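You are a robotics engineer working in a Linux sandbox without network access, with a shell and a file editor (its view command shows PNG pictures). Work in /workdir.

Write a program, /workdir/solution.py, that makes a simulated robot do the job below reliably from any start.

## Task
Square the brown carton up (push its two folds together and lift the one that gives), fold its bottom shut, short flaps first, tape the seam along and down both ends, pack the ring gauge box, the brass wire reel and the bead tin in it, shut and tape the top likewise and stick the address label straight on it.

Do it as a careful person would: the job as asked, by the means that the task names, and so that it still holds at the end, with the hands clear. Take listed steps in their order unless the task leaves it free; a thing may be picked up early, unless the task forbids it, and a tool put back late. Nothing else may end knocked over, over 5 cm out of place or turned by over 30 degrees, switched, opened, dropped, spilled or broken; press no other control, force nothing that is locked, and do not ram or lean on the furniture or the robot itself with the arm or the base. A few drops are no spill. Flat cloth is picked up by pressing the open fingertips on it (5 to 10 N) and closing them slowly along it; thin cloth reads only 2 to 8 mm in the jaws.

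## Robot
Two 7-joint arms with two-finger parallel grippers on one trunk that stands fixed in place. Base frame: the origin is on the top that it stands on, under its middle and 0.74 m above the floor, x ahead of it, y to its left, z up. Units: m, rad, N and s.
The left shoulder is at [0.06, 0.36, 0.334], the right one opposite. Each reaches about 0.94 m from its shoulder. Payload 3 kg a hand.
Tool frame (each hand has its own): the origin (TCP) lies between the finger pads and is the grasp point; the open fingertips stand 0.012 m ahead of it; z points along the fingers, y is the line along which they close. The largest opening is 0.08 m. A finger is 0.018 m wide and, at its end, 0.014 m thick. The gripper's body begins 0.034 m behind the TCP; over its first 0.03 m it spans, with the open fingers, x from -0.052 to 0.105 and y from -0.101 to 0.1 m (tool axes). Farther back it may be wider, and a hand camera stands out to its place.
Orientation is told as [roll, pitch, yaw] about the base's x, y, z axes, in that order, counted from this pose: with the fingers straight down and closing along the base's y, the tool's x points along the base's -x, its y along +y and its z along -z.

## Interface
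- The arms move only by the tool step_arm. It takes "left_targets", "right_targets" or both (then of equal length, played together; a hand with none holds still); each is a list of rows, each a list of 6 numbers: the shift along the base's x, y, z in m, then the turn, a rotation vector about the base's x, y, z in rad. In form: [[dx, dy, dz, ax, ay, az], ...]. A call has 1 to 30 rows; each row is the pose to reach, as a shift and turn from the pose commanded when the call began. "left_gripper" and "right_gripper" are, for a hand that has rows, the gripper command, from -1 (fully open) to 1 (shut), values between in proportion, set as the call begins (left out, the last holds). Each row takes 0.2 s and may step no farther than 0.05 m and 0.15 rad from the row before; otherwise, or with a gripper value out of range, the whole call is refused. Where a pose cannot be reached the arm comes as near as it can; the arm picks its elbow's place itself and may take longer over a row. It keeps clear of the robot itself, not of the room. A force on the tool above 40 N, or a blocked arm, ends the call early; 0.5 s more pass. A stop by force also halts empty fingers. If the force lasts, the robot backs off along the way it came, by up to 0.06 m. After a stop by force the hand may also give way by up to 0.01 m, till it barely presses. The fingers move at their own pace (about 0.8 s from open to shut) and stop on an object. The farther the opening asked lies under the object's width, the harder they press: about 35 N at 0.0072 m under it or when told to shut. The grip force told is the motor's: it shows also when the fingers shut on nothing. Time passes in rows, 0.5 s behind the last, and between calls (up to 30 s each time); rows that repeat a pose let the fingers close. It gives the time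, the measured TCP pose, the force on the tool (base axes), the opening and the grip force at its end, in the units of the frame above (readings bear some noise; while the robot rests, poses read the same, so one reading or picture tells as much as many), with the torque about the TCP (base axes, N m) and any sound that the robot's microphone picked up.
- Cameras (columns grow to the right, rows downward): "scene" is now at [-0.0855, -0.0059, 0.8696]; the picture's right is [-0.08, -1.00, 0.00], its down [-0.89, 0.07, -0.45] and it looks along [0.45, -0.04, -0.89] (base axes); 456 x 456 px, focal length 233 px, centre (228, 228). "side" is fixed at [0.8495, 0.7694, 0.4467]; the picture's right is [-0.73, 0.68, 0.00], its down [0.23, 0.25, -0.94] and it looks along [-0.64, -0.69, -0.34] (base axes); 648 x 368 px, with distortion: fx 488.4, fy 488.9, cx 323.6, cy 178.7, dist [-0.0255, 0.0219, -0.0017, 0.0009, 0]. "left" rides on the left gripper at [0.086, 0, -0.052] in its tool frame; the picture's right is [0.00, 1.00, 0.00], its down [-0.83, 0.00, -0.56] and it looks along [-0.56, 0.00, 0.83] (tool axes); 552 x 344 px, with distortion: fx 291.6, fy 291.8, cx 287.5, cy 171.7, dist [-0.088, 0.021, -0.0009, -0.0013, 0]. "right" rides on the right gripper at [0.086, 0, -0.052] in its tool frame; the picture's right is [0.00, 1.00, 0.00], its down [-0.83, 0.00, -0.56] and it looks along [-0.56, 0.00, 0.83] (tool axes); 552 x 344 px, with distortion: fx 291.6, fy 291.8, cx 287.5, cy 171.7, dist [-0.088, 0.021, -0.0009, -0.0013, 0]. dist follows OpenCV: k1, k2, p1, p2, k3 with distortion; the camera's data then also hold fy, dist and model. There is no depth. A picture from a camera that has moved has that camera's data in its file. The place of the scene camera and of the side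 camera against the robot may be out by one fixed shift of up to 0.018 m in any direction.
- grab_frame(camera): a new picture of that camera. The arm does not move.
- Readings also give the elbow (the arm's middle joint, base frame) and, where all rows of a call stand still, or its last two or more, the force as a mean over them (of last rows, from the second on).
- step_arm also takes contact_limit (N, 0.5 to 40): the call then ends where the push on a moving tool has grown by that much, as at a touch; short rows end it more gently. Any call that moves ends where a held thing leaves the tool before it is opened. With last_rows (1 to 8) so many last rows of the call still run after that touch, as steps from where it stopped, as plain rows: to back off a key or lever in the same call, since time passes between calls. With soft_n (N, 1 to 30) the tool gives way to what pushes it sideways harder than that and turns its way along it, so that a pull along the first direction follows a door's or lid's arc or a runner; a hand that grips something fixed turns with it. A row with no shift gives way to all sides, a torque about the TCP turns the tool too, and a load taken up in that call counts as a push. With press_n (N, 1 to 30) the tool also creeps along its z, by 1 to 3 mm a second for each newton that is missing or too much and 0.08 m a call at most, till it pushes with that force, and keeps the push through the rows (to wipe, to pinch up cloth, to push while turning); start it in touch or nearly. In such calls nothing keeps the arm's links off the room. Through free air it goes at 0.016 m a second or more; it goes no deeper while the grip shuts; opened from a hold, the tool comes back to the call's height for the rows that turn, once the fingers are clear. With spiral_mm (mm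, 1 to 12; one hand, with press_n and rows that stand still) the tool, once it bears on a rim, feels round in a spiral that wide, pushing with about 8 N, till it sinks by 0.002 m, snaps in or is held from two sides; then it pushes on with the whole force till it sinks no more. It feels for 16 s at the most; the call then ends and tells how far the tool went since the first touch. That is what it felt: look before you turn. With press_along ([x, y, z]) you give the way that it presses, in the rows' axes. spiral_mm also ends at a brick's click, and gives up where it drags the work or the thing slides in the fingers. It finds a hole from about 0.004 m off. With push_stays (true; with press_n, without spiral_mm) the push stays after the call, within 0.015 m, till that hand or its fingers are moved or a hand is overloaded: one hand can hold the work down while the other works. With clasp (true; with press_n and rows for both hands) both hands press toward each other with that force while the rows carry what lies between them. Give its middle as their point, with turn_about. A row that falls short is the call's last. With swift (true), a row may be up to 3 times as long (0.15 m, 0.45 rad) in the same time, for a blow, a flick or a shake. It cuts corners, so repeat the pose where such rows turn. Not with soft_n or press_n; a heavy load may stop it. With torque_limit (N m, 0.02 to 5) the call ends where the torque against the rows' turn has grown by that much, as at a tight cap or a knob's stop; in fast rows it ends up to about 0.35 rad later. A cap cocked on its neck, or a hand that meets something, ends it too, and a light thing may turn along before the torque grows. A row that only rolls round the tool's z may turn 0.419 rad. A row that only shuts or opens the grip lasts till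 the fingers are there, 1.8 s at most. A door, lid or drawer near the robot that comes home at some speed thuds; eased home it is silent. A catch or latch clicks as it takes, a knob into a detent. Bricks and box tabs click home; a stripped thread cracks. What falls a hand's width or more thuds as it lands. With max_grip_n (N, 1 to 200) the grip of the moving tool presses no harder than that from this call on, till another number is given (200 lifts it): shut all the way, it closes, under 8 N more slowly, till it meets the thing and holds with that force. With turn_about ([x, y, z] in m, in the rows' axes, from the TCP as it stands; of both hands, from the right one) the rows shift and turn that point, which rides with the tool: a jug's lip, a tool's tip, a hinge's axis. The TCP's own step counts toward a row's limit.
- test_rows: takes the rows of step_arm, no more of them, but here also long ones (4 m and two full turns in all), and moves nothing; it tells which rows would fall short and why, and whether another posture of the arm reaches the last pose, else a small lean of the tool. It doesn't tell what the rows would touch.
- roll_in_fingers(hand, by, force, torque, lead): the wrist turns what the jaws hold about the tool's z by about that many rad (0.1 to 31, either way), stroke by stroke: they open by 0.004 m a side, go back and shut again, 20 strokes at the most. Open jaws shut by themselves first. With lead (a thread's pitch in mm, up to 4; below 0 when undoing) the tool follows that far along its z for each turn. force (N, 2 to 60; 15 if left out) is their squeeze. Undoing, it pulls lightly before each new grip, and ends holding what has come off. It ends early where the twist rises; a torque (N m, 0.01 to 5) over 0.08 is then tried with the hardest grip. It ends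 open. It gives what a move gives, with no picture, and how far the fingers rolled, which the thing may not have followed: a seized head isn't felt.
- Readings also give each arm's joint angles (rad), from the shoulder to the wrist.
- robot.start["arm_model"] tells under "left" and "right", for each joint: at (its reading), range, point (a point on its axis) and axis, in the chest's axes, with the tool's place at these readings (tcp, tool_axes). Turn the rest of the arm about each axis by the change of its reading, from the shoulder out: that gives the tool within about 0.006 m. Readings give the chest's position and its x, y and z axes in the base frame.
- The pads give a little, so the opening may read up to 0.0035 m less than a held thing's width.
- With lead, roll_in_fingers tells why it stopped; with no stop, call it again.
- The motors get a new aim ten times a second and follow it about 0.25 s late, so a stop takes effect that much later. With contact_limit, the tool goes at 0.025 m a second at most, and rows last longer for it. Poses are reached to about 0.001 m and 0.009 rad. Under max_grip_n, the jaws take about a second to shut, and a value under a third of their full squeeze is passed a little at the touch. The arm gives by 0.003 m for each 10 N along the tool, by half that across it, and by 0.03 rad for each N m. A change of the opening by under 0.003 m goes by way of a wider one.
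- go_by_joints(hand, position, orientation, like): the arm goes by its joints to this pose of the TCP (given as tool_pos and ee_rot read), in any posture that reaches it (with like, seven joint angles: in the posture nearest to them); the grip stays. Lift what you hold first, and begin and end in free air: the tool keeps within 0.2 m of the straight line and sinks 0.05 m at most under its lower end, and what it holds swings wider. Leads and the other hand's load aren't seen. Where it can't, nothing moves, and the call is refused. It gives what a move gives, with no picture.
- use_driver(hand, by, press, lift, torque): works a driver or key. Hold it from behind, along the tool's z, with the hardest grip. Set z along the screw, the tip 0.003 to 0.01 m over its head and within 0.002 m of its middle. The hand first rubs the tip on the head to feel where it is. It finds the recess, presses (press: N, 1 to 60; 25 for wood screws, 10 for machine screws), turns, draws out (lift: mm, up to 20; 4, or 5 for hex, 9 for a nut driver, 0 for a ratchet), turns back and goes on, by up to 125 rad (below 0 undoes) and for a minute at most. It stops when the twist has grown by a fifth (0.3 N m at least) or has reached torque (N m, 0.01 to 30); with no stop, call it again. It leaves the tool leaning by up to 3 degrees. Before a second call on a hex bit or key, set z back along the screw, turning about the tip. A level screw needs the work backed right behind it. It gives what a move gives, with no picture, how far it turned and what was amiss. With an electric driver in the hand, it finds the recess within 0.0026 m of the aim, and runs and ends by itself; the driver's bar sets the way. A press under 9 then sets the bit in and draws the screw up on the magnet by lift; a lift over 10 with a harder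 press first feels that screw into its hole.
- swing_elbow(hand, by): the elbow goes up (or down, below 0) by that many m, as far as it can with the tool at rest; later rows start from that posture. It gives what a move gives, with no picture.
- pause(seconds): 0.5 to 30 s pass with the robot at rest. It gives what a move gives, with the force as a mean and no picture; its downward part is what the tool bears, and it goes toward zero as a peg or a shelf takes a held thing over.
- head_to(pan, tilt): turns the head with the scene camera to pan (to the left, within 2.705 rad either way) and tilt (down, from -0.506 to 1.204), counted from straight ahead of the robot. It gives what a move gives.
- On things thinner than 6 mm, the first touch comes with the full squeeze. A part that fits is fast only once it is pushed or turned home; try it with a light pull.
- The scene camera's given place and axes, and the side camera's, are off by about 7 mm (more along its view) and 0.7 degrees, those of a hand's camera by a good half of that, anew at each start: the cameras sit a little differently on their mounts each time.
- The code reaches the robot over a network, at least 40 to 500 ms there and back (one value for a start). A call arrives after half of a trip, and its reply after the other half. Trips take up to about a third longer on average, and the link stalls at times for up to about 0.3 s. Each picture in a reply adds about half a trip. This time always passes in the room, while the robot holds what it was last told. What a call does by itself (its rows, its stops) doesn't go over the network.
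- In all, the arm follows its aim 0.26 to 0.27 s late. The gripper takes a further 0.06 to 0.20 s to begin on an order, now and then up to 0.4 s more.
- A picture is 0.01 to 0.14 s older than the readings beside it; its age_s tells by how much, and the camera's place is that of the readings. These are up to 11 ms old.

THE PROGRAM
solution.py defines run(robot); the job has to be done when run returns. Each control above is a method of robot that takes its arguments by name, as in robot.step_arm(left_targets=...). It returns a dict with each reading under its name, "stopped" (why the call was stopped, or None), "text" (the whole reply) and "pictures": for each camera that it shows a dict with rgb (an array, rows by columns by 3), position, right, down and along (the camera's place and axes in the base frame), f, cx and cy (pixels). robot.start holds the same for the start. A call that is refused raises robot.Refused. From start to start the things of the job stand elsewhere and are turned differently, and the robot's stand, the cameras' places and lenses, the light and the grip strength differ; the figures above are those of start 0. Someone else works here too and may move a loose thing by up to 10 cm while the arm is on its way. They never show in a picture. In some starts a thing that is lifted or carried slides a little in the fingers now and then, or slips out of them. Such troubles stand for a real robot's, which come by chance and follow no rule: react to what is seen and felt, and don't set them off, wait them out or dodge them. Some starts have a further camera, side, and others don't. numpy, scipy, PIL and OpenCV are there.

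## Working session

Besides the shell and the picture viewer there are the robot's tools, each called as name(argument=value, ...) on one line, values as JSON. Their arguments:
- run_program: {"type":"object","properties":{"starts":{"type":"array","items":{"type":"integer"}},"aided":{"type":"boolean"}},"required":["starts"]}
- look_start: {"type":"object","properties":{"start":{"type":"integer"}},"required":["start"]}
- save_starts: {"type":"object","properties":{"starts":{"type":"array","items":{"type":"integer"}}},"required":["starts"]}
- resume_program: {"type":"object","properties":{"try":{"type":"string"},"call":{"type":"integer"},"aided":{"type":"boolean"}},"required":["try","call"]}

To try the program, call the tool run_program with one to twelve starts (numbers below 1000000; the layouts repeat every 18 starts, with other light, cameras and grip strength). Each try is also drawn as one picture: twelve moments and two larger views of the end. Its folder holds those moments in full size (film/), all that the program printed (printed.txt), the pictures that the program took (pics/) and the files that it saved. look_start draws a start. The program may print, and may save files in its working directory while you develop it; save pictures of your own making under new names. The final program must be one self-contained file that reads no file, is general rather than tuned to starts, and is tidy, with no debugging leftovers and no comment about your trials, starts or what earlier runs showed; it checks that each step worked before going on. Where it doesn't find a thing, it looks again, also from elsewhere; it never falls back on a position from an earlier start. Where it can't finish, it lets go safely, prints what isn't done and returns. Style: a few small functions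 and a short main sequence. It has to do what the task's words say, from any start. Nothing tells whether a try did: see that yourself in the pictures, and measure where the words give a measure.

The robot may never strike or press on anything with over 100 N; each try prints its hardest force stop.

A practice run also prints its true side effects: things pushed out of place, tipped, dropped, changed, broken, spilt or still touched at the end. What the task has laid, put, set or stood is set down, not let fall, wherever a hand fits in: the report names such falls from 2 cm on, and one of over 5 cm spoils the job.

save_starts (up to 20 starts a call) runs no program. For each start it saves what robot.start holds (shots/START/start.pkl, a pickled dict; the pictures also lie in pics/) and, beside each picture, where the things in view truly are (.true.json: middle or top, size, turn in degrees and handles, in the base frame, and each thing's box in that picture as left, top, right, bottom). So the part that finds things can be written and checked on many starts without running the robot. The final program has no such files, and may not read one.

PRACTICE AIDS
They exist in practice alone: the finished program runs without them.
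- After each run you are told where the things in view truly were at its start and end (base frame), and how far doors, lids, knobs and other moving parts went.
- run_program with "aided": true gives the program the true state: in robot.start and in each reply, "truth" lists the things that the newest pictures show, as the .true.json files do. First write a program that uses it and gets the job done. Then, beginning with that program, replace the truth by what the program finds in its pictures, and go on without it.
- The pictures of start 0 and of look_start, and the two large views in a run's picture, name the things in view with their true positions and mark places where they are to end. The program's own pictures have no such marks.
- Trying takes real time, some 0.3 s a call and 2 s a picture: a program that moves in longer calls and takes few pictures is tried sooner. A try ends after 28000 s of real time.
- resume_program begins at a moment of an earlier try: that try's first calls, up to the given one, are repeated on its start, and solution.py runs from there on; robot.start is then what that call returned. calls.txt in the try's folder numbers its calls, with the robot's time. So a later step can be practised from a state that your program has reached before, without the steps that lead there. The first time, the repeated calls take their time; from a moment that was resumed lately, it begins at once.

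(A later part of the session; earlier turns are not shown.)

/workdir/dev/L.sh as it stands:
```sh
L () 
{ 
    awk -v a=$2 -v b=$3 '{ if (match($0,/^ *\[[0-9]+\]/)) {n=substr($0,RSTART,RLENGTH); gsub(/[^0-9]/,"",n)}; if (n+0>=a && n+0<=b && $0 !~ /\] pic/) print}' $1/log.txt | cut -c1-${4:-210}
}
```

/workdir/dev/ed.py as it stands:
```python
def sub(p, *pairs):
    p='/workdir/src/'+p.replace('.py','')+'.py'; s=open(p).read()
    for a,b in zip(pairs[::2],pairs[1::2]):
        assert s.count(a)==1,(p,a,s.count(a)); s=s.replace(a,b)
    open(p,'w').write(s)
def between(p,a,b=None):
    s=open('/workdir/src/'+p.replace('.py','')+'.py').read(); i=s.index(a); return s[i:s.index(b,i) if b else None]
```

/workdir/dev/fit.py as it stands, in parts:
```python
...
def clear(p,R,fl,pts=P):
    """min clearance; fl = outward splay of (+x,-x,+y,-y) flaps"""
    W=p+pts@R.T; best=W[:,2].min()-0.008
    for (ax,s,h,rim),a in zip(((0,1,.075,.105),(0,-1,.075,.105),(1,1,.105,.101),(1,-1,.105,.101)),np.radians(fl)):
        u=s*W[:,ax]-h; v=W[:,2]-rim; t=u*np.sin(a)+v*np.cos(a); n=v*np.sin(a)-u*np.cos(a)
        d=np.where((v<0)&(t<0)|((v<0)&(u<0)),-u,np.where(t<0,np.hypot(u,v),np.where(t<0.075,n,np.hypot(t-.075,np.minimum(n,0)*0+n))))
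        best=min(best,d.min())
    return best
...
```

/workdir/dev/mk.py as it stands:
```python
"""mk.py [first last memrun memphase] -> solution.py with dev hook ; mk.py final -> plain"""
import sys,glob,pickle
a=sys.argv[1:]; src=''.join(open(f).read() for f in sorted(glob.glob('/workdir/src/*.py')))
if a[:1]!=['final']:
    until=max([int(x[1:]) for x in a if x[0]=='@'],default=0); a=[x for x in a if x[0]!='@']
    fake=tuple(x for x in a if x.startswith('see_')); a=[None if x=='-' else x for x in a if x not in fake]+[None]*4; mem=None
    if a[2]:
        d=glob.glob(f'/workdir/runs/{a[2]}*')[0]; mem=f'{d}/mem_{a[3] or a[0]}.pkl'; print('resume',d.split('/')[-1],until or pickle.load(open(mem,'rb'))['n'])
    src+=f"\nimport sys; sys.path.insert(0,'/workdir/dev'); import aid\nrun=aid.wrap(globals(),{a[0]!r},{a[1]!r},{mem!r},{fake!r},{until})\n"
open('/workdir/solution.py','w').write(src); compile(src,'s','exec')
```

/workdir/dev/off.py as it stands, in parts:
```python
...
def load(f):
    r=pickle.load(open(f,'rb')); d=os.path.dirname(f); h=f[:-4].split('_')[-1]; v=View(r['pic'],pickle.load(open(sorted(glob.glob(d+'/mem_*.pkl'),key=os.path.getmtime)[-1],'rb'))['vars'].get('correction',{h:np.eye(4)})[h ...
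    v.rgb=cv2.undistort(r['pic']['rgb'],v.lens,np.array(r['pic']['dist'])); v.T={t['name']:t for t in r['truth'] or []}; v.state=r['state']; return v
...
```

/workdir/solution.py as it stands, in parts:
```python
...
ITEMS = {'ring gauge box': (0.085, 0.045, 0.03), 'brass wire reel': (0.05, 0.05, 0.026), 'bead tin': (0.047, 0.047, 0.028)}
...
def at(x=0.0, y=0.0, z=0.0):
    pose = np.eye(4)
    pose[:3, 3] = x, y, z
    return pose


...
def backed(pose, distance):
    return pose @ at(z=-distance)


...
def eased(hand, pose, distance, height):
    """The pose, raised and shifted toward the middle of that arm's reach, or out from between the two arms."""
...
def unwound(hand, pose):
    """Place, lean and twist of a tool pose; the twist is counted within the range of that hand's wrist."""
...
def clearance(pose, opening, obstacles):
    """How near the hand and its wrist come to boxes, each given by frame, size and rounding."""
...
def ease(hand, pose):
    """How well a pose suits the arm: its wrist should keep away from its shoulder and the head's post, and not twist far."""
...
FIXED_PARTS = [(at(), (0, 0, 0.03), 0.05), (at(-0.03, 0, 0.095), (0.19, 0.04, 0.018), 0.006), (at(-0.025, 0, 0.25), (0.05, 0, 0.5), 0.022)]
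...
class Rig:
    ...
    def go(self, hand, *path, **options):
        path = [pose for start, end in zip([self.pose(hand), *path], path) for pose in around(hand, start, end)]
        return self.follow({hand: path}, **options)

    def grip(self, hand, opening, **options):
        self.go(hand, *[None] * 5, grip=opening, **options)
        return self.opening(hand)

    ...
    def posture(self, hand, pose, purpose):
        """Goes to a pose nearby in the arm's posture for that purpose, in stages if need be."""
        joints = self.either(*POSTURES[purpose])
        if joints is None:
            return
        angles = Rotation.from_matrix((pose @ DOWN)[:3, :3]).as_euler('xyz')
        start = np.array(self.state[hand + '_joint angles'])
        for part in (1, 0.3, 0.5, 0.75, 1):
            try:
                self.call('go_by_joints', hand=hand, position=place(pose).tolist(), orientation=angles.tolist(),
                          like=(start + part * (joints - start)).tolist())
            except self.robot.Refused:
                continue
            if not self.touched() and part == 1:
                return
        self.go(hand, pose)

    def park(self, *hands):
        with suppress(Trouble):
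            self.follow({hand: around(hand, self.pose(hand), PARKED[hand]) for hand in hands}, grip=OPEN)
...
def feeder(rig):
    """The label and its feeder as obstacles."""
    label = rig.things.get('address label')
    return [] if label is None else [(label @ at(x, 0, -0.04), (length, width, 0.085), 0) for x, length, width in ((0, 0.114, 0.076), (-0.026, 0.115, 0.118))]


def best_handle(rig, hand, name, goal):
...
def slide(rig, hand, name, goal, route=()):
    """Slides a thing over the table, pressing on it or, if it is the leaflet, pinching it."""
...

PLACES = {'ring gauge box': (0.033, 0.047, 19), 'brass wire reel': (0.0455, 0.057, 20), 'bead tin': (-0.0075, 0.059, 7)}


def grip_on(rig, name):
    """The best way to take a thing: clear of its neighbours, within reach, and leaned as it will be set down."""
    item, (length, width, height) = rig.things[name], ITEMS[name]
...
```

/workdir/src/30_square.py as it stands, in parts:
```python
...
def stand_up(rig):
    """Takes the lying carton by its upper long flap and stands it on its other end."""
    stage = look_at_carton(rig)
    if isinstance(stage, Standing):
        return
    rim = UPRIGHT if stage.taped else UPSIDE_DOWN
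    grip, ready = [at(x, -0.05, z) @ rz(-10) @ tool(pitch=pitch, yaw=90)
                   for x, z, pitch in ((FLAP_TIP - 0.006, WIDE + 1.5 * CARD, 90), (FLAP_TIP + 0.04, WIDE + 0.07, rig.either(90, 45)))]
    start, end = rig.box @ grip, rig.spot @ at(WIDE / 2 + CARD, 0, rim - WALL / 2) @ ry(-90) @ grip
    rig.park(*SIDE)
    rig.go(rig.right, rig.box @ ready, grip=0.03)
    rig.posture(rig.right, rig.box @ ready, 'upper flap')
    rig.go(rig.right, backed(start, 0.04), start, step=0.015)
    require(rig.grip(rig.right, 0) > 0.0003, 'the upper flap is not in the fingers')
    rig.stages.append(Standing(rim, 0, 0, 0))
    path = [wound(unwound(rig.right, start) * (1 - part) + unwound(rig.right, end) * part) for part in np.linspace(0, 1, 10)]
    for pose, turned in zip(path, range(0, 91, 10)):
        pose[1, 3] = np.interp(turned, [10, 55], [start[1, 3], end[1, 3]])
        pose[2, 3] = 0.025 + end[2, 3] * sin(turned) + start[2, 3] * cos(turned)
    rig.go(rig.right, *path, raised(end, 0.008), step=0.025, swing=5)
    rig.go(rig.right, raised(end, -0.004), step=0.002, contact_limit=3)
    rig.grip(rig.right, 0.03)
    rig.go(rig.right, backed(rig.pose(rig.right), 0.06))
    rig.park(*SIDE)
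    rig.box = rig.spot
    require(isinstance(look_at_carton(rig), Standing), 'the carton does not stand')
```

```bash
cd /workdir/runs; . ../dev/L.sh; L 065_start41 100 118 170; echo; L 065_start59 84 98 170; grep -i "label\|feeder" 065_start41/printed.txt | head -5; cat ../dev/scen.py | head -70
```

```text
   [100] look_at_carton backb=0 backt=0 backW=88 frontb=0 leftb=0 leftt=0 leftW=92 rightb=-0 rightt=0 rightW=92 tin/15 ([0.343, -0.026, 0.002], 89.0, 0) ([0.388, -0.027, 
== stand
-- look_at_carton
[101] st1 L p=[0.4799 0.0803 0.3296] F=[0.0 -0.8 0.1] T=[-0.0 0.0 0.0] o=0.0796 q=[-0.0 0.4 0.4 1.7 0.5 1.9 0.1]  
[101] st1 R p=[0.4755 -0.1729 0.3233] F=[0.7 -0.6 -0.2] T=[0.0 0.0 0.0] o=0.0794 q=[-0.1 0.3 0.3 1.8 0.5 1.9 -0.1]  
   fit recognise  [0.3464, -0.0388, 0.0] yaw -1.2 shear -2.4 score 0.47
   [104] look_at_carton backb=0 backt=0 backW=88 frontb=0 leftb=0 leftt=0 leftW=92 rightb=-0 rightt=0 rightW=92 tin/15 ([0.343, -0.026, 0.002], 89.0, 0) ([0.388, -0.027, 
[105] st14 L p=[0.45 0.5171 0.3302] F=[0.6 -0.1 0.9] T=[0.0 0.0 0.0] o=0.0796 q=[-0.4 -0.4 0.0 2.5 0.0 1.0 -0.0]  
[105] st14 R p=[0.45 -0.5178 0.3294] F=[0.4 -0.2 0.2] T=[0.0 0.0 -0.0] o=0.0794 q=[-0.4 -0.4 0.0 2.5 0.0 1.0 -0.0]  
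[106] st26 R p=[0.5116 -0.0918 0.2197] F=[0.4 0.3 0.3] T=[-0.0 0.0 0.0] o=0.0294 q=[-0.0 1.0 0.5 1.2 0.5 2.3 -0.8]  
[107] go0 R p=[0.511 -0.0924 0.2197] F=[-0.7 0.1 -0.3] T=[-0.0 0.0 -0.0] o=0.0294 q=[0.2 1.0 0.1 1.2 0.7 2.4 -1.0]  
[108] st8 R p=[0.4649 -0.0912 0.1568] F=[-0.2 0.4 -0.5] T=[0.0 -0.0 -0.0] o=0.0294 q=[0.3 0.9 0.1 1.4 0.6 2.2 -1.1]  
[109] st5 R p=[0.4649 -0.0912 0.1566] F=[-0.2 -0.3 -0.5] T=[0.0 -0.1 -0.0] o=0.0027 q=[0.3 0.9 0.1 1.4 0.6 2.2 -1.1]  
[110] st29 R p=[0.1601 0.0815 0.2868] F=[-0.2 2.9 5.5] T=[-0.3 0.2 -0.0] o=0.0032 q=[0.7 -0.4 0.6 2.6 0.4 0.7 -0.3] stopped in row 29 (right hand): passed its limit at 46
!! [110] stand_up: a move was stopped in row 29 (right hand): the force on the tool passed its limit at 46 N (the readings are from after the stop); the commanded pose is
-- let_go
[111] st5 R p=[0.1603 0.0812 0.2895] F=[-1.1 -0.1 0.7] T=[0.0 -0.0 0.0] o=0.0193 q=[0.7 -0.4 0.6 2.6 0.4 0.7 -0.3]  
[112] st7 R p=[0.1588 0.0715 0.3684] F=[-0.4 -0.3 0.3] T=[0.0 0.0 0.0] o=0.0193 q=[0.7 -0.5 0.5 2.5 0.4 1.0 -0.3]  
[113] st5 L p=[0.45 0.5171 0.3338] F=[-1.0 -0.2 -0.5] T=[-0.0 0.0 0.0] o=0.0796 q=[-0.4 -0.4 0.0 2.5 0.0 1.1 -0.0]  
[114] st7 L p=[0.4497 0.5164 0.4138] F=[-0.4 1.0 -0.4] T=[-0.0 0.0 0.0] o=0.0796 q=[-0.4 -0.4 0.0 2.3 0.0 1.3 -0.0]  
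[115] st19 R p=[0.4523 -0.5165 0.3326] F=[-0.2 0.6 1.3] T=[-0.0 -0.0 -0.0] o=0.0799 q=[-0.2 -0.4 -0.1 2.5 -0.1 1.1 0.0]  
[116] st3 L p=[0.4504 0.5178 0.3291] F=[0.3 0.5 0.2] T=[-0.0 -0.0 -0.0] o=0.0796 q=[-0.4 -0.4 0.0 2.5 0.0 1.0 -0.0]  
-- look_at_carton
[117] st14 L p=[0.48 0.0797 0.3303] F=[0.4 0.4 0.4] T=[-0.0 -0.0 0.0] o=0.0796 q=[0.0 0.4 0.4 1.7 0.5 1.9 0.1]  
[117] st14 R p=[0.4741 -0.173 0.32] F=[-0.7 0.1 -1.5] T=[0.0 0.1 -0.0] o=0.0799 q=[0.1 0.3 0.1 1.8 0.5 1.9 -0.2]  

   fit recognise  [0.3469, -0.042, 0.0] yaw -4.3 shear -2.5 score 0.45
   [86] look_at_carton backb=0 backt=0 backW=88 frontb=0 leftb=0 leftt=0 leftW=92 rightb=-0 rightt=0 rightW=92 tin/16 ([0.346, -0.03, 0.002], 86.0, 0) ([0.391, -0.033, 0.
[87] st14 L p=[0.4481 0.5167 0.3312] F=[-0.2 -0.7 0.4] T=[-0.0 0.0 -0.0] o=0.0802 q=[-0.4 -0.4 0.0 2.5 0.0 1.0 -0.0]  
[87] st14 R p=[0.4501 -0.5155 0.3304] F=[0.5 0.0 -0.2] T=[0.0 -0.0 0.0] o=0.08 q=[-0.4 -0.4 0.0 2.5 0.0 1.0 -0.0]  
[88] st26 R p=[0.5092 -0.1054 0.2198] F=[-0.3 0.0 0.0] T=[0.0 -0.0 0.0] o=0.0302 q=[-0.1 1.0 0.5 1.3 0.5 2.2 -0.8]  
[89] go0 R p=[0.5085 -0.1047 0.2206] F=[0.1 0.2 -0.4] T=[-0.0 -0.0 0.0] o=0.0302 q=[0.2 0.9 0.0 1.3 0.7 2.3 -1.0]  
[90] st8 R p=[0.4616 -0.1003 0.1556] F=[-0.7 -0.4 0.0] T=[0.0 -0.0 0.0] o=0.0302 q=[0.3 0.9 0.0 1.5 0.7 2.2 -1.1]  
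[91] st5 R p=[0.4617 -0.1003 0.1555] F=[-0.1 0.6 -0.7] T=[-0.0 -0.0 -0.1] o=0.0031 q=[0.3 0.9 0.0 1.5 0.7 2.2 -1.1]  
[92] st30 R p=[0.1588 0.0775 0.2559] F=[-0.8 -1.8 4.2] T=[0.4 0.0 0.0] o=0.0032 q=[0.8 -0.3 0.6 2.6 0.3 0.6 -0.3]  
[93] st7 R p=[0.1595 0.0778 0.2517] F=[0.0 -0.3 0.6] T=[0.0 0.0 -0.0] o=0.0031 q=[0.7 -0.3 0.6 2.6 0.3 0.6 -0.3] stopped in row 4 (right hand): changed by as much as was 
[94] st5 R p=[0.1597 0.078 0.2517] F=[0.4 -0.2 -0.1] T=[0.0 0.0 -0.0] o=0.0303 q=[0.7 -0.3 0.6 2.6 0.3 0.6 -0.3]  
[95] st2 R p=[0.1582 0.0677 0.3113] F=[-0.5 -0.2 0.1] T=[0.0 0.1 -0.0] o=0.0303 q=[0.8 -0.5 0.6 2.6 0.3 0.8 -0.3]  
[96] st19 L p=[0.4498 0.5169 0.3301] F=[0.6 0.2 0.1] T=[0.0 0.0 0.0] o=0.0802 q=[-0.4 -0.4 0.0 2.5 0.0 1.0 -0.0]  
[96] st19 R p=[0.4493 -0.5192 0.3301] F=[0.1 0.0 0.8] T=[-0.0 0.0 0.0] o=0.0798 q=[-0.2 -0.4 -0.1 2.5 -0.1 1.0 0.0]  
-- look_at_carton
[97] st14 L p=[0.3897 0.2294 0.3228] F=[-0.9 0.5 0.1] T=[0.0 0.0 -0.0] o=0.0802 q=[-0.1 0.1 0.2 2.1 0.4 2.0 -0.2]  
[97] st14 R p=[0.358 -0.0198 0.3286] F=[0.6 0.3 -0.3] T=[0.0 0.0 0.0] o=0.0798 q=[0.3 0.1 0.2 2.1 0.7 1.7 0.0]  
"""scen.py LAYOUTS phases [-o] [-a] [=frozen] [spot=x,y,yaw] [bed=x,y,yaw] [lean=a]: checks (or optimises) the postures"""
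from plan import *
EDGE={11:(.372,0),12:(.372,0),16:(.372,0),13:(.322,0),3:(.75,0),4:(.75,8),5:(.378,45)}
GUN={0:(0.0675,0.559,10),2:(0.062,0.641,-10),6:(0.016,0.56,10),11:(0.037,0.641,-9.5),12:(0.016,0.56,10),16:(0.037,0.641,-9.5),13:(-0.04,0.595,1),3:(0.283,-0.605,190),4:(0.289,-0.597,177),5:(-0.369,0.433,45)}
GUNPTS = np.array([(0, 0, 0, 1), (.04, -.03, 0, 1), (.105, -.053, 0, 1), (.2, -.026, 0, 1), (.24, -.026, 0, 1), (.28, -.026, 0, 1), (.19, -.012, -.025, 1), (.19, -.06, -.025, 1), (.16, -.03, -.025, 1)]); GUNRAD = np.array([.02, .03, .056, .016, .016, .016, .01, .01, .01])
def record(k, phases, G=None, over={}):
    G = G or program(); at, rz = G['at'], G['rz']; f = Ideal(G); f.rig = rig = G['Rig'](f); T = layout(k); fr = lambda n: at(*T[n]['centre']) @ rz(T[n]['yaw'])
    G['Rig'].view = lambda s, h: None
    if not hasattr(G['Rig'], 'p0'): G['Rig'].p0 = G['Rig'].posture
    def posture(s, h, pose, purpose): f.purpose = purpose; s.p0(h, pose, purpose)
    G['Rig'].posture = posture
    g = GUN.get(k, GUN[0]); known = {'tape gun': at(*g[:2], .029) @ rz(g[2]), 'address label': fr('address label') @ rz(-90), **{n: fr(n) for n in G['ITEMS']}}
    known['tray'] = at(*np.mean([known[n][:2, 3] for n in G['ITEMS']], axis=0), .012) @ rz(T['bead tin']['yaw']); c = T.get('brown carton', {'centre': [.25, .135], 'yaw': 90} if k != 3 else {'centre': [.096, -.185], 'yaw': -90})
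    if k in (3, 4): known['tray'][:2, 3] = {3: (.058, .172), 4: (.088, .151)}[k]
    known['flat carton'] = at(*c['centre'][:2]) @ rz(c['yaw'] - 90)
    if k in (3, 4): known['leaflet'] = at(*T['carton leaflet']['centre'][:2]) @ rz(T['carton leaflet']['yaw'] - 90)
    rig.things = dict(known); f.rows[0]['things'] = dict(known)
    def glance(rig, view, name, reach=0):
        if name in G['ITEMS']: rig.things[name] = rig.things['tray'] @ np.linalg.inv(known['tray']) @ known[name]
        return True
    G.update(require=lambda *a: None, glance=glance, fit=lambda v, m, guess, *a: (guess, 1.0), tape_shows=lambda *a: True); G.setdefault('is_packed0', G['is_packed']); G.setdefault('stow0', G['stow'])
    G['is_packed'] = lambda rig, n: G['is_packed0'](rig, n) and rig.held.get('last') == n
    G['stow'] = lambda rig, n: (G['stow0'](rig, n), rig.held.update(last=n))
    G["recognise"] = lambda rig, v, st, *a: st[0] if st[0][1:3] == (90, 90) else st[-1]; G['attempt'] = lambda rig, f, *a: f(rig) or True
    d, yaw = EDGE.get(k, (.422, 0)); E = rz(yaw) @ at(d); aside = G['settle'](rig, None if k in (3, 4) else E); rig.views = []
    if 'tray' in aside: aside['tray'] = aside['tray'] @ rz(90 * round((G['heading'](known['tray']) - G['heading'](aside['tray'])) / 90))
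    for n in list(aside):
        if n in over: aside[n] = at(*over[n][:2], known[n][2, 3]) @ rz(over[n][2])
    over = {n: v for n, v in over.items() if n not in aside}; G['settle'] = lambda *a: aside
    if not {'make', 'all'} & set(phases): rig.homes = {n: ('right', known[n]) for n in aside}; rig.things.update(aside); f.rows[0]['things'] = dict(rig.things)
    for n, v in over.items():
        if n in ('spot', 'bed', 'rest', 'last place'): setattr(rig, n, at(*v[:2]) @ rz(v[2]))
        elif n.isupper(): G[n] = v[0] if len(v) == 1 else v
        elif n == 'var': pass
        elif n == 'swap': rig.left, rig.right = ('right', 'left') if v[0] else ('left', 'right')
        else: rig.things[n] = at(*v[:2], known[n][2, 3]) @ rz(v[2])
    if 'var' in over:
        V = np.diag([(1, 1, 1, 1), (1, -1, 1, 1), (-1, -1, 1, 1), (-1, 1, 1, 1)][int(over['var'][0])]); rig.spot, rig.bed = rig.spot @ V, rig.bed @ V; rig.left, rig.right = ('left', 'right') if rig.spot[1, 1] > 0 else ('right', 'left')
        pr = lambda P: P @ np.diag([1, np.sign(np.linalg.det(P)), 1, 1]); u0, p1, a0 = G['unwound'], G['Rig'].posture, G['apart']
        G['unwound'] = lambda h, P: u0(h, pr(P)); G['Rig'].posture = lambda s, h, P, n: p1(s, h, pr(P), n); G['apart'] = lambda a, b: a0(pr(a), pr(b))
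    S, L, U, R = G['Standing'], G['Lying'], G['UPSIDE_DOWN'], G['UPRIGHT']
    first = {'square': G['FLAT'], 'stand': L(90), 'shut': S(U, 0, 0, 0), 'lay': S(U, 90, 90, 90, True), 'stand2': L(90, True), 'splay': S(R, 0, 0, 0), 'pack': S(R, G['SPLAY'], 0, 0), 'shut2': S(R, G['SPLAY'], 0, 0)}
    steps = G['STEPS']; steps = {x.__name__.split('_')[0] + ('2' if x in steps[:i] else ''): x for i, x in enumerate(steps)}
    def tape(rig, rim):
        b = rig.box; P = b @ at(0, .2, rim + .02) @ G['rx'](-10) @ G['GUN_UPRIGHT'] @ G['ON_ROLLER']; rig.held[rig.left] = 'tape gun'
        rig.posture(rig.right, b @ G['touching']((0, -.082, rim + .006), G['Z'], G['tool'](roll=10, yaw=90)), 'back flap'); rig.posture(rig.left, P, 'taping'); G['tape_seam'](rig, b, rim)
    extra = {'tape': lambda r: tape(r, U), 'tape2': lambda r: tape(r, R), 'short': lambda r: G['fold_short_flaps'](r, r.box, U), 'short2': lambda r: G['fold_short_flaps'](r, r.box, R),
             'long': lambda r: G['fold_long_flaps'](r, r.box, S(U, 0, 0, 62)), 'long2': lambda r: G['fold_long_flaps'](r, r.box, S(R, G['SPLAY'], 0, 62))}
    first.update(tape=S(U, 90, 90, 90, True), long=S(U, 0, 0, 62), short=S(U, 0, 0, 0)); names = list(steps)[1:]; steps.update(extra)
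    for p in (names if phases == ['all'] else phases):
        rig.stages = [first.get(p, S(R, 90, 90, 90, True))]; rig.box = (rig.rest if p == 'stand2' else rig.bed) if len(rig.stages[0]) == 2 else rig.spot; steps[p](rig)
    feeder = known['address label'] @ at(-.026, 0, -.0375); LOW = np.r_[MOV, HAND]
    def env(r, h, C):
        def gap(frame, size, i=MOV): return boxgap(C[:, i], RAD[i], frame, size).min(1)
        st = set(r['stack']); g = [gap(E @ at(-1, 0, -.05), (2, 3, .1)), gap(feeder, (.12, .12, .075), MOV if 'take_label' in st else LOW)]
        g.append(gap(r['things']['tray'] @ at(z=.005), (.15, .15, .035)))
        if k in (3, 4):
            g.append(gap(E @ at(.5, 0, .5), (1, 3, 3), LOW)); g.append(gap(at(0, -1.5, .5), (3, 1, 3), LOW))
            g.append(gap(r['things']['leaflet'] @ G['BOARD'] @ at(-.151), (.302, .42, .004), MOV if 'slide' in st and {'make_room', 'put_back'} & st else LOW))
        if r['held'].get(h) == 'tape gun' and 'tape_seam' in st:
            gp = (r['P'][h] @ np.linalg.inv(G['ON_GUN']) @ GUNPTS.T).T[:, :3]; u = [boxgap(gp, GUNRAD, feeder, (.12, .12, .075)).min(), gaps(gp, GUNRAD, POLE[:, :3], POLE[:, 3]).min()]
            u += [(np.hypot(*(gp[:, :2] - (.06, y)).T) - GUNRAD - .08).min() for y in (.36, -.36)] + [boxgap(gp, GUNRAD, E @ at(.5, 0, .5), (1, 3, 3)).min()] * (k in (3, 4)); g.append(0 * g[0] + min(u) + .01)
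        for o in HANDS:
            if r['held'].get(o) == 'tape gun':
                gp = (r['P'][o] @ np.linalg.inv(G['ON_GUN']) @ GUNPTS.T).T[:, :3]; i = idx('l2', 'l3', 'l4', 'l5', 'l5b') if o == h else MOV; g.append(gaps(C[:, i], RAD[i], gp, GUNRAD).min((-1, -2)))
        if 'put_back' in st and 'shut carton' in r['things']: g.append(.01 + gap(r['things']['shut carton'] @ at(z=.05), (.16, .22, .105), LOW))
        if r['stages'] and {'pack', 'shut_and_tape'} & st:
            H = r['stages'][0].rim + (.075 if 'tape_seam' not in st else 0); g.append(.015 + gap(r['box'] @ at(z=H / 2), (.16, .22, H)))
        nm = ['table', 'feeder', 'tray'] + ['wall', 'wall2', 'leaflet'] * (k in (3, 4)) + ['gunenv'] * (r['held'].get(h) == 'tape gun' and 'tape_seam' in st) + ['gun'] * sum(r['held'].get(o) == 'tape gun' for o in HANDS) + ['carton', 'carton2']
        r['parts'] = dict(zip(nm, np.array(g)[:, 0]))
```

```bash
cd /workdir/dev; python - <<'E'
from ed import *
sub('30_square', """    for pose, turned in zip(path, range(0, 91, 10)):
        pose[1, 3] = np.interp(turned, [10, 55], [start[1, 3], end[1, 3]])
""", """    # A long way sideways is gone early and farther out, so that the carton's lower end hooks over nothing.
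    far = abs(end[1, 3] - start[1, 3]) > 0.1
    for pose, turned in zip(path, range(0, 91, 10)):
        pose[0, 3] += far * np.interp(turned, [0, 30, 90], [0.02, 0.09, 0])
        pose[1, 3] = np.interp(turned, [0, 30] if far else [10, 55], [start[1, 3], end[1, 3]])
""")
E
(timeout 100 python scen.py 5 stand | sed 's/\[.*\] //' | tail -12 | cut -c1-200) &
(timeout 100 python scen.py 3,4 pack | sed 's/\[.*\] //' | tail -30 | cut -c1-200 > /tmp/p0) &
wait; cat /tmp/p0; cd ../runs; . ../dev/L.sh; L 065_start39 329 340 230; python - <<'E'
import pickle
for r in ('065_start39','065_start58'):
    m=pickle.load(open(f'/workdir/runs/{r}/mem_pack.pkl','rb')); print(m.keys())
    import numpy as np
    th=m.get('things') or m['rig']['things']
    for n,p in th.items(): print(r,n,p[:3,3].round(3),round(np.degrees(np.arctan2(p[1,0],p[0,0]))))
E
```

```text
5 total 0.0
3 park L arms=0.035@pick:pick+17 cross=0.004@pick:pick+17
3 picking R arms=0.035@pick:pick+17 cross=0.004@pick:pick+17
3 total 26.9
4 park L cross=0.017@pick:pick+17
4 picking R cross=0.017@pick:pick+17
4 total 24.1
   fit is_packed brass wire reel [0.475, -0.111, 0.0455] yaw -27.7 shear -0.0 score 0.89
-- pick
[330] st9 R p=[0.2669 0.1528 0.2897] F=[-0.3 0.6 0.0] T=[0.0 0.0 -0.0] o=0.0796 q=[0.4 0.4 0.6 1.8 0.5 1.6 0.9]  
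[331] go0 R p=[0.2669 0.1529 0.2896] F=[0.1 -0.1 -0.2] T=[0.0 -0.0 -0.0] o=0.0796 q=[0.3 0.5 0.7 1.8 0.5 1.5 0.9]  
   fit glance bead tin [0.0785, 0.1951, 0.018] yaw -44.0 shear 0.0 score 0.95
   fit glance bead tin [0.0786, 0.1951, 0.018] yaw -224.2 shear -0.0 score 0.95
[333] st26 R p=[0.2622 0.1695 0.2514] F=[-0.5 0.6 0.7] T=[0.0 0.0 -0.0] o=0.0796 q=[0.0 0.3 1.1 2.1 0.0 0.9 -1.5]  
[334] st21 R p=[0.0678 0.1769 0.1095] F=[-0.5 0.9 0.6] T=[-0.0 -0.0 0.0] o=0.0796 q=[0.7 0.5 0.8 2.3 -1.1 0.5 -1.8]  
   fit stays bead tin [0.0817, 0.196, 0.018] yaw -212.7 shear 0.0 score 0.92
[336] st2 R p=[0.0773 0.1879 0.071] F=[-0.7 -0.3 0.5] T=[-0.0 0.0 -0.0] o=0.0627 q=[0.7 0.6 0.7 2.2 -1.2 0.5 -1.7]  
[337] st10 R p=[0.0779 0.1887 0.0682] F=[0.1 0.0 -0.4] T=[0.0 -0.0 -0.0] o=0.0627 q=[0.7 0.6 0.7 2.2 -1.2 0.5 -1.7]  right OOR: row 2 (row 2: the arm would meet the robot's body; short by 0.005 m and 0.0 rad)
!! [337] pack: the right hand fell short
-- let_go
[338] st5 R p=[0.0778 0.1879 0.0709] F=[0.3 0.4 0.5] T=[-0.0 0.0 0.0] o=0.0786 q=[0.7 0.6 0.7 2.2 -1.2 0.5 -1.7]  
[339] st17 R p=[0.0726 0.1784 0.19] F=[0.0 -0.8 0.1] T=[0.0 0.0 -0.0] o=0.0786 q=[0.4 0.3 1.1 2.4 -0.8 0.6 -2.1]  right OOR: row 10 (row 10: the arm would meet the other arm; short by 0.013 m and 0.0 rad)
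[340] st5 L p=[0.4494 0.5178 0.333] F=[0.0 0.0 -0.3] T=[0.0 0.0 0.0] o=0.0798 q=[-0.5 -0.4 0.1 2.5 0.1 1.1 -0.0]  
dict_keys(['n', 'state', 'vars'])Traceback (most recent call last):
  File "<stdin>", line 5, in <module>
KeyError: 'rig'
```

```bash
cd /workdir/dev; python - <<'E'
import pickle, numpy as np
for r in ('065_start39','065_start58'):
    m=pickle.load(open(f'/workdir/runs/{r}/mem_pack.pkl','rb'))['vars']
    for n,p in m['things'].items(): print(r,n,p[:3,3].round(3),round(np.degrees(np.arctan2(p[1,0],p[0,0]))))
    for n,p in m['homes'].items(): print(r,'home',n,p[1][:3,3].round(3),round(np.degrees(np.arctan2(p[1][1,0],p[1][0,0]))))
E
for t in 0.15,0.13,-3 0.17,0.12,-3 0.15,0.13,87; do (timeout 100 python scen.py 3,4 pack tray=$t | sed 's/\[.*\] //' | cut -c1-160 | sed "s/^/$t: /" > /tmp/p_$t) & done; wait; cat /tmp/p_0.1*
```

```text
065_start39 flat carton [ 0.51  -0.141  0.   ] -176
065_start39 tape gun [ 0.345 -0.567  0.029] -132
065_start39 address label [0.269 0.08  0.075] -180
065_start39 tray [0.122 0.152 0.012] -93
065_start39 leaflet [ 0.628 -0.771  0.   ] 177
065_start39 brass wire reel [0.165 0.191 0.017] -124
065_start39 ring gauge box [0.12  0.108 0.019] -2
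065_start39 bead tin [0.08  0.194 0.018] 165
065_start39 home leaflet [ 0.516 -0.259  0.   ] -180
065_start39 home tape gun [ 0.281 -0.609  0.029] -170
065_start39 home tray [0.057 0.172 0.012] -91
065_start39 home flat carton [ 0.092 -0.184  0.   ] -179
065_start58 flat carton [ 0.502 -0.139  0.   ] -177
065_start58 tape gun [ 0.345 -0.567  0.029] -134
065_start58 address label [0.25  0.052 0.075] 165
065_start58 tray [0.129 0.158 0.012] -15
065_start58 leaflet [ 0.631 -0.772  0.   ] 177
065_start58 bead tin [0.16  0.108 0.018] 0
065_start58 brass wire reel [0.076 0.131 0.017] -54
065_start58 ring gauge box [0.14  0.202 0.019] 165
065_start58 home leaflet [ 0.515 -0.235  0.   ] -172
065_start58 home tape gun [ 0.285 -0.6    0.029] 177
065_start58 home tray [0.087 0.149 0.012] -178
065_start58 home flat carton [ 0.085 -0.176 -0.   ] 167
0.15,0.13,-3: 3 total 22.2
0.15,0.13,-3: 4 park L arms=0.036@pick:pick+11
0.15,0.13,-3: 4 picking R arms=0.036@pick:pick+11
0.15,0.13,-3: 4 total 24.1
0.15,0.13,87: 3 park L arms=0.032@pick:pick+11
0.15,0.13,87: 3 picking R pole=-0.001@pick:pick+17
0.15,0.13,87: 3 picking R arms=0.032@pick:pick+11
0.15,0.13,87: 3 total 25.1
0.15,0.13,87: 4 park L arms=0.034@pick:pick+11
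0.15,0.13,87: 4 picking R arms=0.034@pick:pick+11
0.15,0.13,87: 4 picking R arms=0.040@pick:pick+11
0.15,0.13,87: 4 picking R arms=0.040@pick:pick+11
0.15,0.13,87: 4 total 26.3
0.17,0.12,-3: 3 picking R sv=0.035@pick:pick+23
0.17,0.12,-3: 3 total 23.9
0.17,0.12,-3: 4 total 22.7
```

View /workdir/runs/065_start39/film.png

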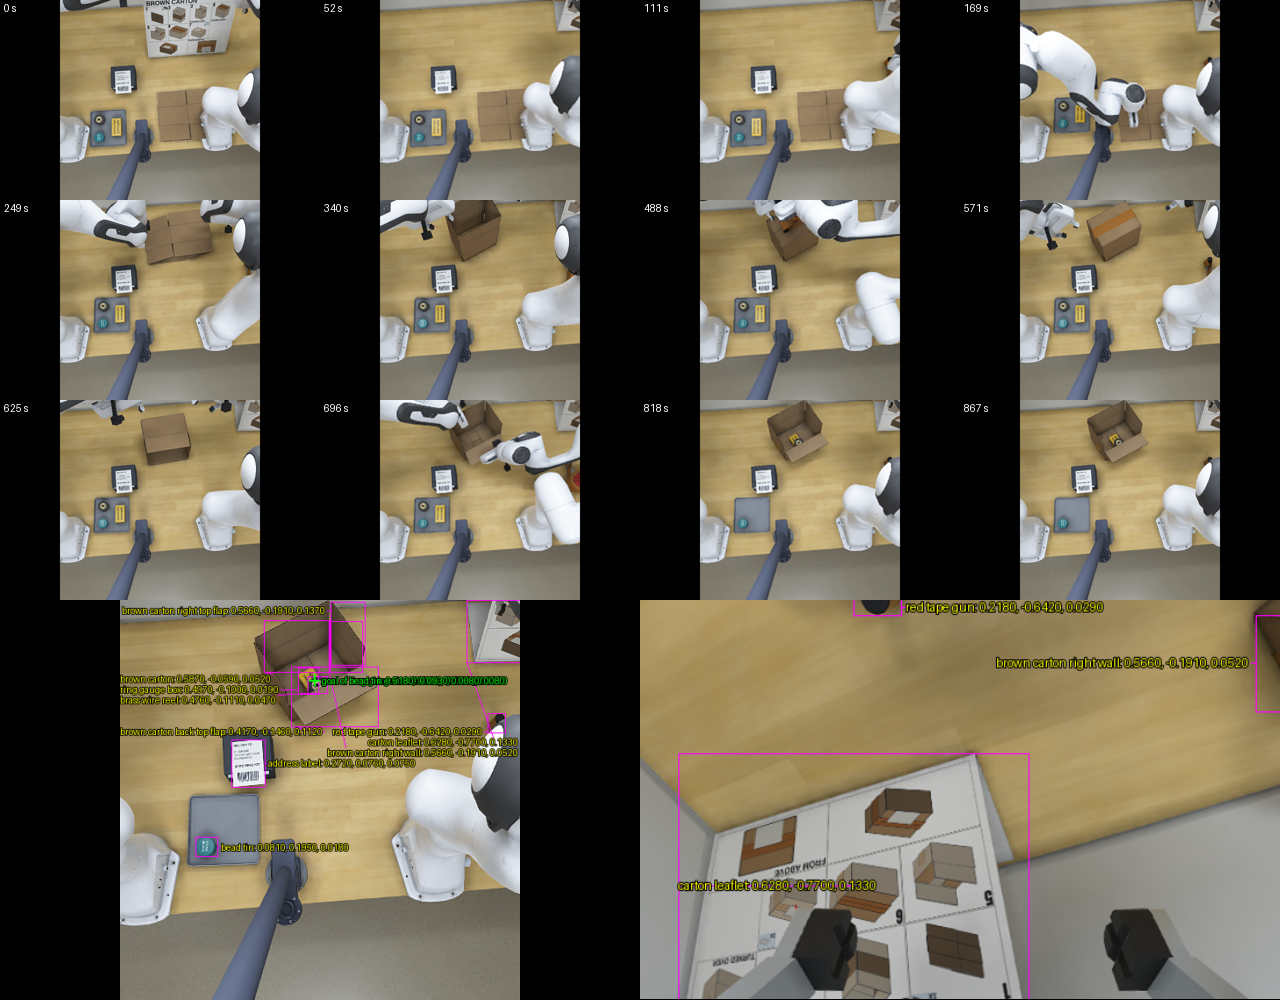

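```bash
cd /workdir/dev; python - <<'E'
from ed import *
sub('60_pack', """            continue
        rig.go('right', eased('right', backed(grip, 0.08), 0.04, 0.12), backed(grip, 0.08))
""", """            continue
        if grip[1, 3] > 0.18 and (failed or clearance(grip, width + 0.016, FIXED_PARTS) < 0.011):
            slide(rig, 'right', 'tray', at(y=0.16 - grip[1, 3]) @ rig.things['tray'])
            failed.clear()
            continue
        rig.go('right', eased('right', backed(grip, 0.08), 0.04, 0.12), backed(grip, 0.08))
""")
E
cd ..; python dev/mk.py final; python - <<'E'
import pickle, numpy as np, types, solution as S
for r in ('065_start39','065_start58'):
    m=pickle.load(open(f'/workdir/runs/{r}/mem_pack.pkl','rb'))['vars']
    rig=types.SimpleNamespace(**m); rig.things=dict(m['things'])
    for n in S.ITEMS:
        g=S.grip_on(rig,n,[]); print(r,n,g[:3,3].round(3),round(S.clearance(g,S.ITEMS[n][1]+.016,S.FIXED_PARTS),4), round(S.ease('right',g),3))
        if n=='bead tin' and '39' in r:
            goal=S.at(y=0.16-g[1,3])@rig.things['tray']; h=S.best_handle(rig,'right','tray',goal)
            print('handle',(rig.things['tray']@h)[:3,3].round(3),[round(S.clearance(p@h,.055,S.FIXED_PARTS+S.feeder(rig)),3) for p in (rig.things['tray'],goal)], S.unwound('right',goal@h).round(2))
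            rig.things[n]=S.at(y=0.16-g[1,3])@rig.things[n]
            g=S.grip_on(rig,n,[]); print(r,n,g[:3,3].round(3),round(S.clearance(g,S.ITEMS[n][1]+.016,S.FIXED_PARTS),4), round(S.ease('right',g),3), S.unwound('right',g).round(2))
        del rig.things[n]
E
cd dev; timeout 100 python scen.py 3,4,5,0 pack | sed 's/\[.*\] //' | cut -c1-160; cd ..; python -m pyflakes solution.py; wc solution.py; grep -n "#" solution.py | grep -v "# ----" | cut -c1-170
```

```text
065_start39 ring gauge box [0.108 0.108 0.034] 0.0245 0.184
065_start39 brass wire reel [0.165 0.191 0.03 ] 0.0367 0.184
065_start39 bead tin [0.08  0.194 0.032] 0.0069 0.174
handle [0.121 0.117 0.016] [np.float64(0.029), np.float64(0.029)] [ 0.12  0.08  0.02  0.39  7.99 -0.   -2.8 ]
065_start39 bead tin [0.08  0.16  0.032] 0.0215 0.186 [ 8.00e-02  1.60e-01  3.00e-02  3.86e+00  1.04e+00 -0.00e+00  1.05e+02]
065_start58 ring gauge box [0.128 0.205 0.034] 0.01 0.184
065_start58 brass wire reel [0.076 0.131 0.03 ] 0.0235 0.184
065_start58 bead tin [0.16  0.108 0.032] 0.0238 0.186
3 park R pole=0.002@slide:slid+30
3 total 23.2
4 park L cross=0.017@pick:pick+21
4 picking R cross=0.017@pick:pick+21
4 total 24.1
5 total 21.9
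0 total 21.9
 1393  8765 68580 solution.py
24:# The stages of the carton. Lying on a long wall: how far its walls are opened.
25:# Standing: the height of its upper creases, and how far its front, back and short flaps are folded in.
186:# Joint angles from which each job keeps clear of the joints' limits and of the other arm,
187:# with the carton's front turned away from the robot and turned toward it.
346:# A thing is found by laying a model of its edges and colours over the pictures of the hand cameras.
350:# Ranges of log(red / green), log(green / blue) and log(green), counted from the table's colour.
561:# Each thing's model, and the height of its frame above the table.
704:# The poses, in a thing's frame, by which a hand may slide it, best first, and the opening of the fingers.
765:            # A thing under the fingertips turns only while it slides, so a short way takes a detour.
814:# The carton's frame lies on the table under the middle of its walls, with y along its long walls.
815:# While it lies, x points to the flaps by which it will be stood up.
909:    # A long way sideways is gone early and farther out, so that the carton's lower end hooks over nothing.
923:# The frame of the standing carton lies on the table under its middle, with x forward and y along the seam.
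1201:# The hand fits only into the carton's middle, so the box goes on the floor there and the round things on the box.
1298:# Its frame lies in its middle, with x toward the end that stands out of the feeder.
python3.13: No module named pyflakes
```

```bash
cd /workdir/dev; python - <<'E'
from ed import *
sub('60_pack', """        if grip[1, 3] > 0.18 and (failed or clearance(grip, width + 0.016, FIXED_PARTS) < 0.011):
            slide(rig, 'right', 'tray', at(y=0.16 - grip[1, 3]) @ rig.things['tray'])
""", """        if grip[1, 3] > 0 and abs(grip[1, 3] - GAP) > 0.02 and (failed or clearance(grip, width + 0.016, FIXED_PARTS) < 0.009):
            slide(rig, 'right', 'tray', at(y=GAP - grip[1, 3]) @ rig.things['tray'])
""", """'bead tin': (-0.0075, 0.059, 7)}
""", """'bead tin': (-0.0075, 0.059, 7)}

# Where the hand has most room between the head's post and the left arm's base.
GAP = 0.16
""")
E
cd ..; grep -n "GAP" src/*.py | cut -c1-120; python dev/mk.py final; cp -r src /tmp/src_066; cp solution.py /tmp/solution_066.py; python -c "import solution"; grep -n "open(\|pickle\|truth\|sys\." solution.py
```

```text
src/60_pack.py:7:GAP = 0.16
src/60_pack.py:44:        if grip[1, 3] > 0 and abs(grip[1, 3] - GAP) > 0.02 and (failed or clearance(grip, width + 0.01
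src/60_pack.py:45:            slide(rig, 'right', 'tray', at(y=GAP - grip[1, 3]) @ rig.things['tray'])
870:def push_open(rig, first):
889:        push_open(rig, max(shear, 28) - 7)
```

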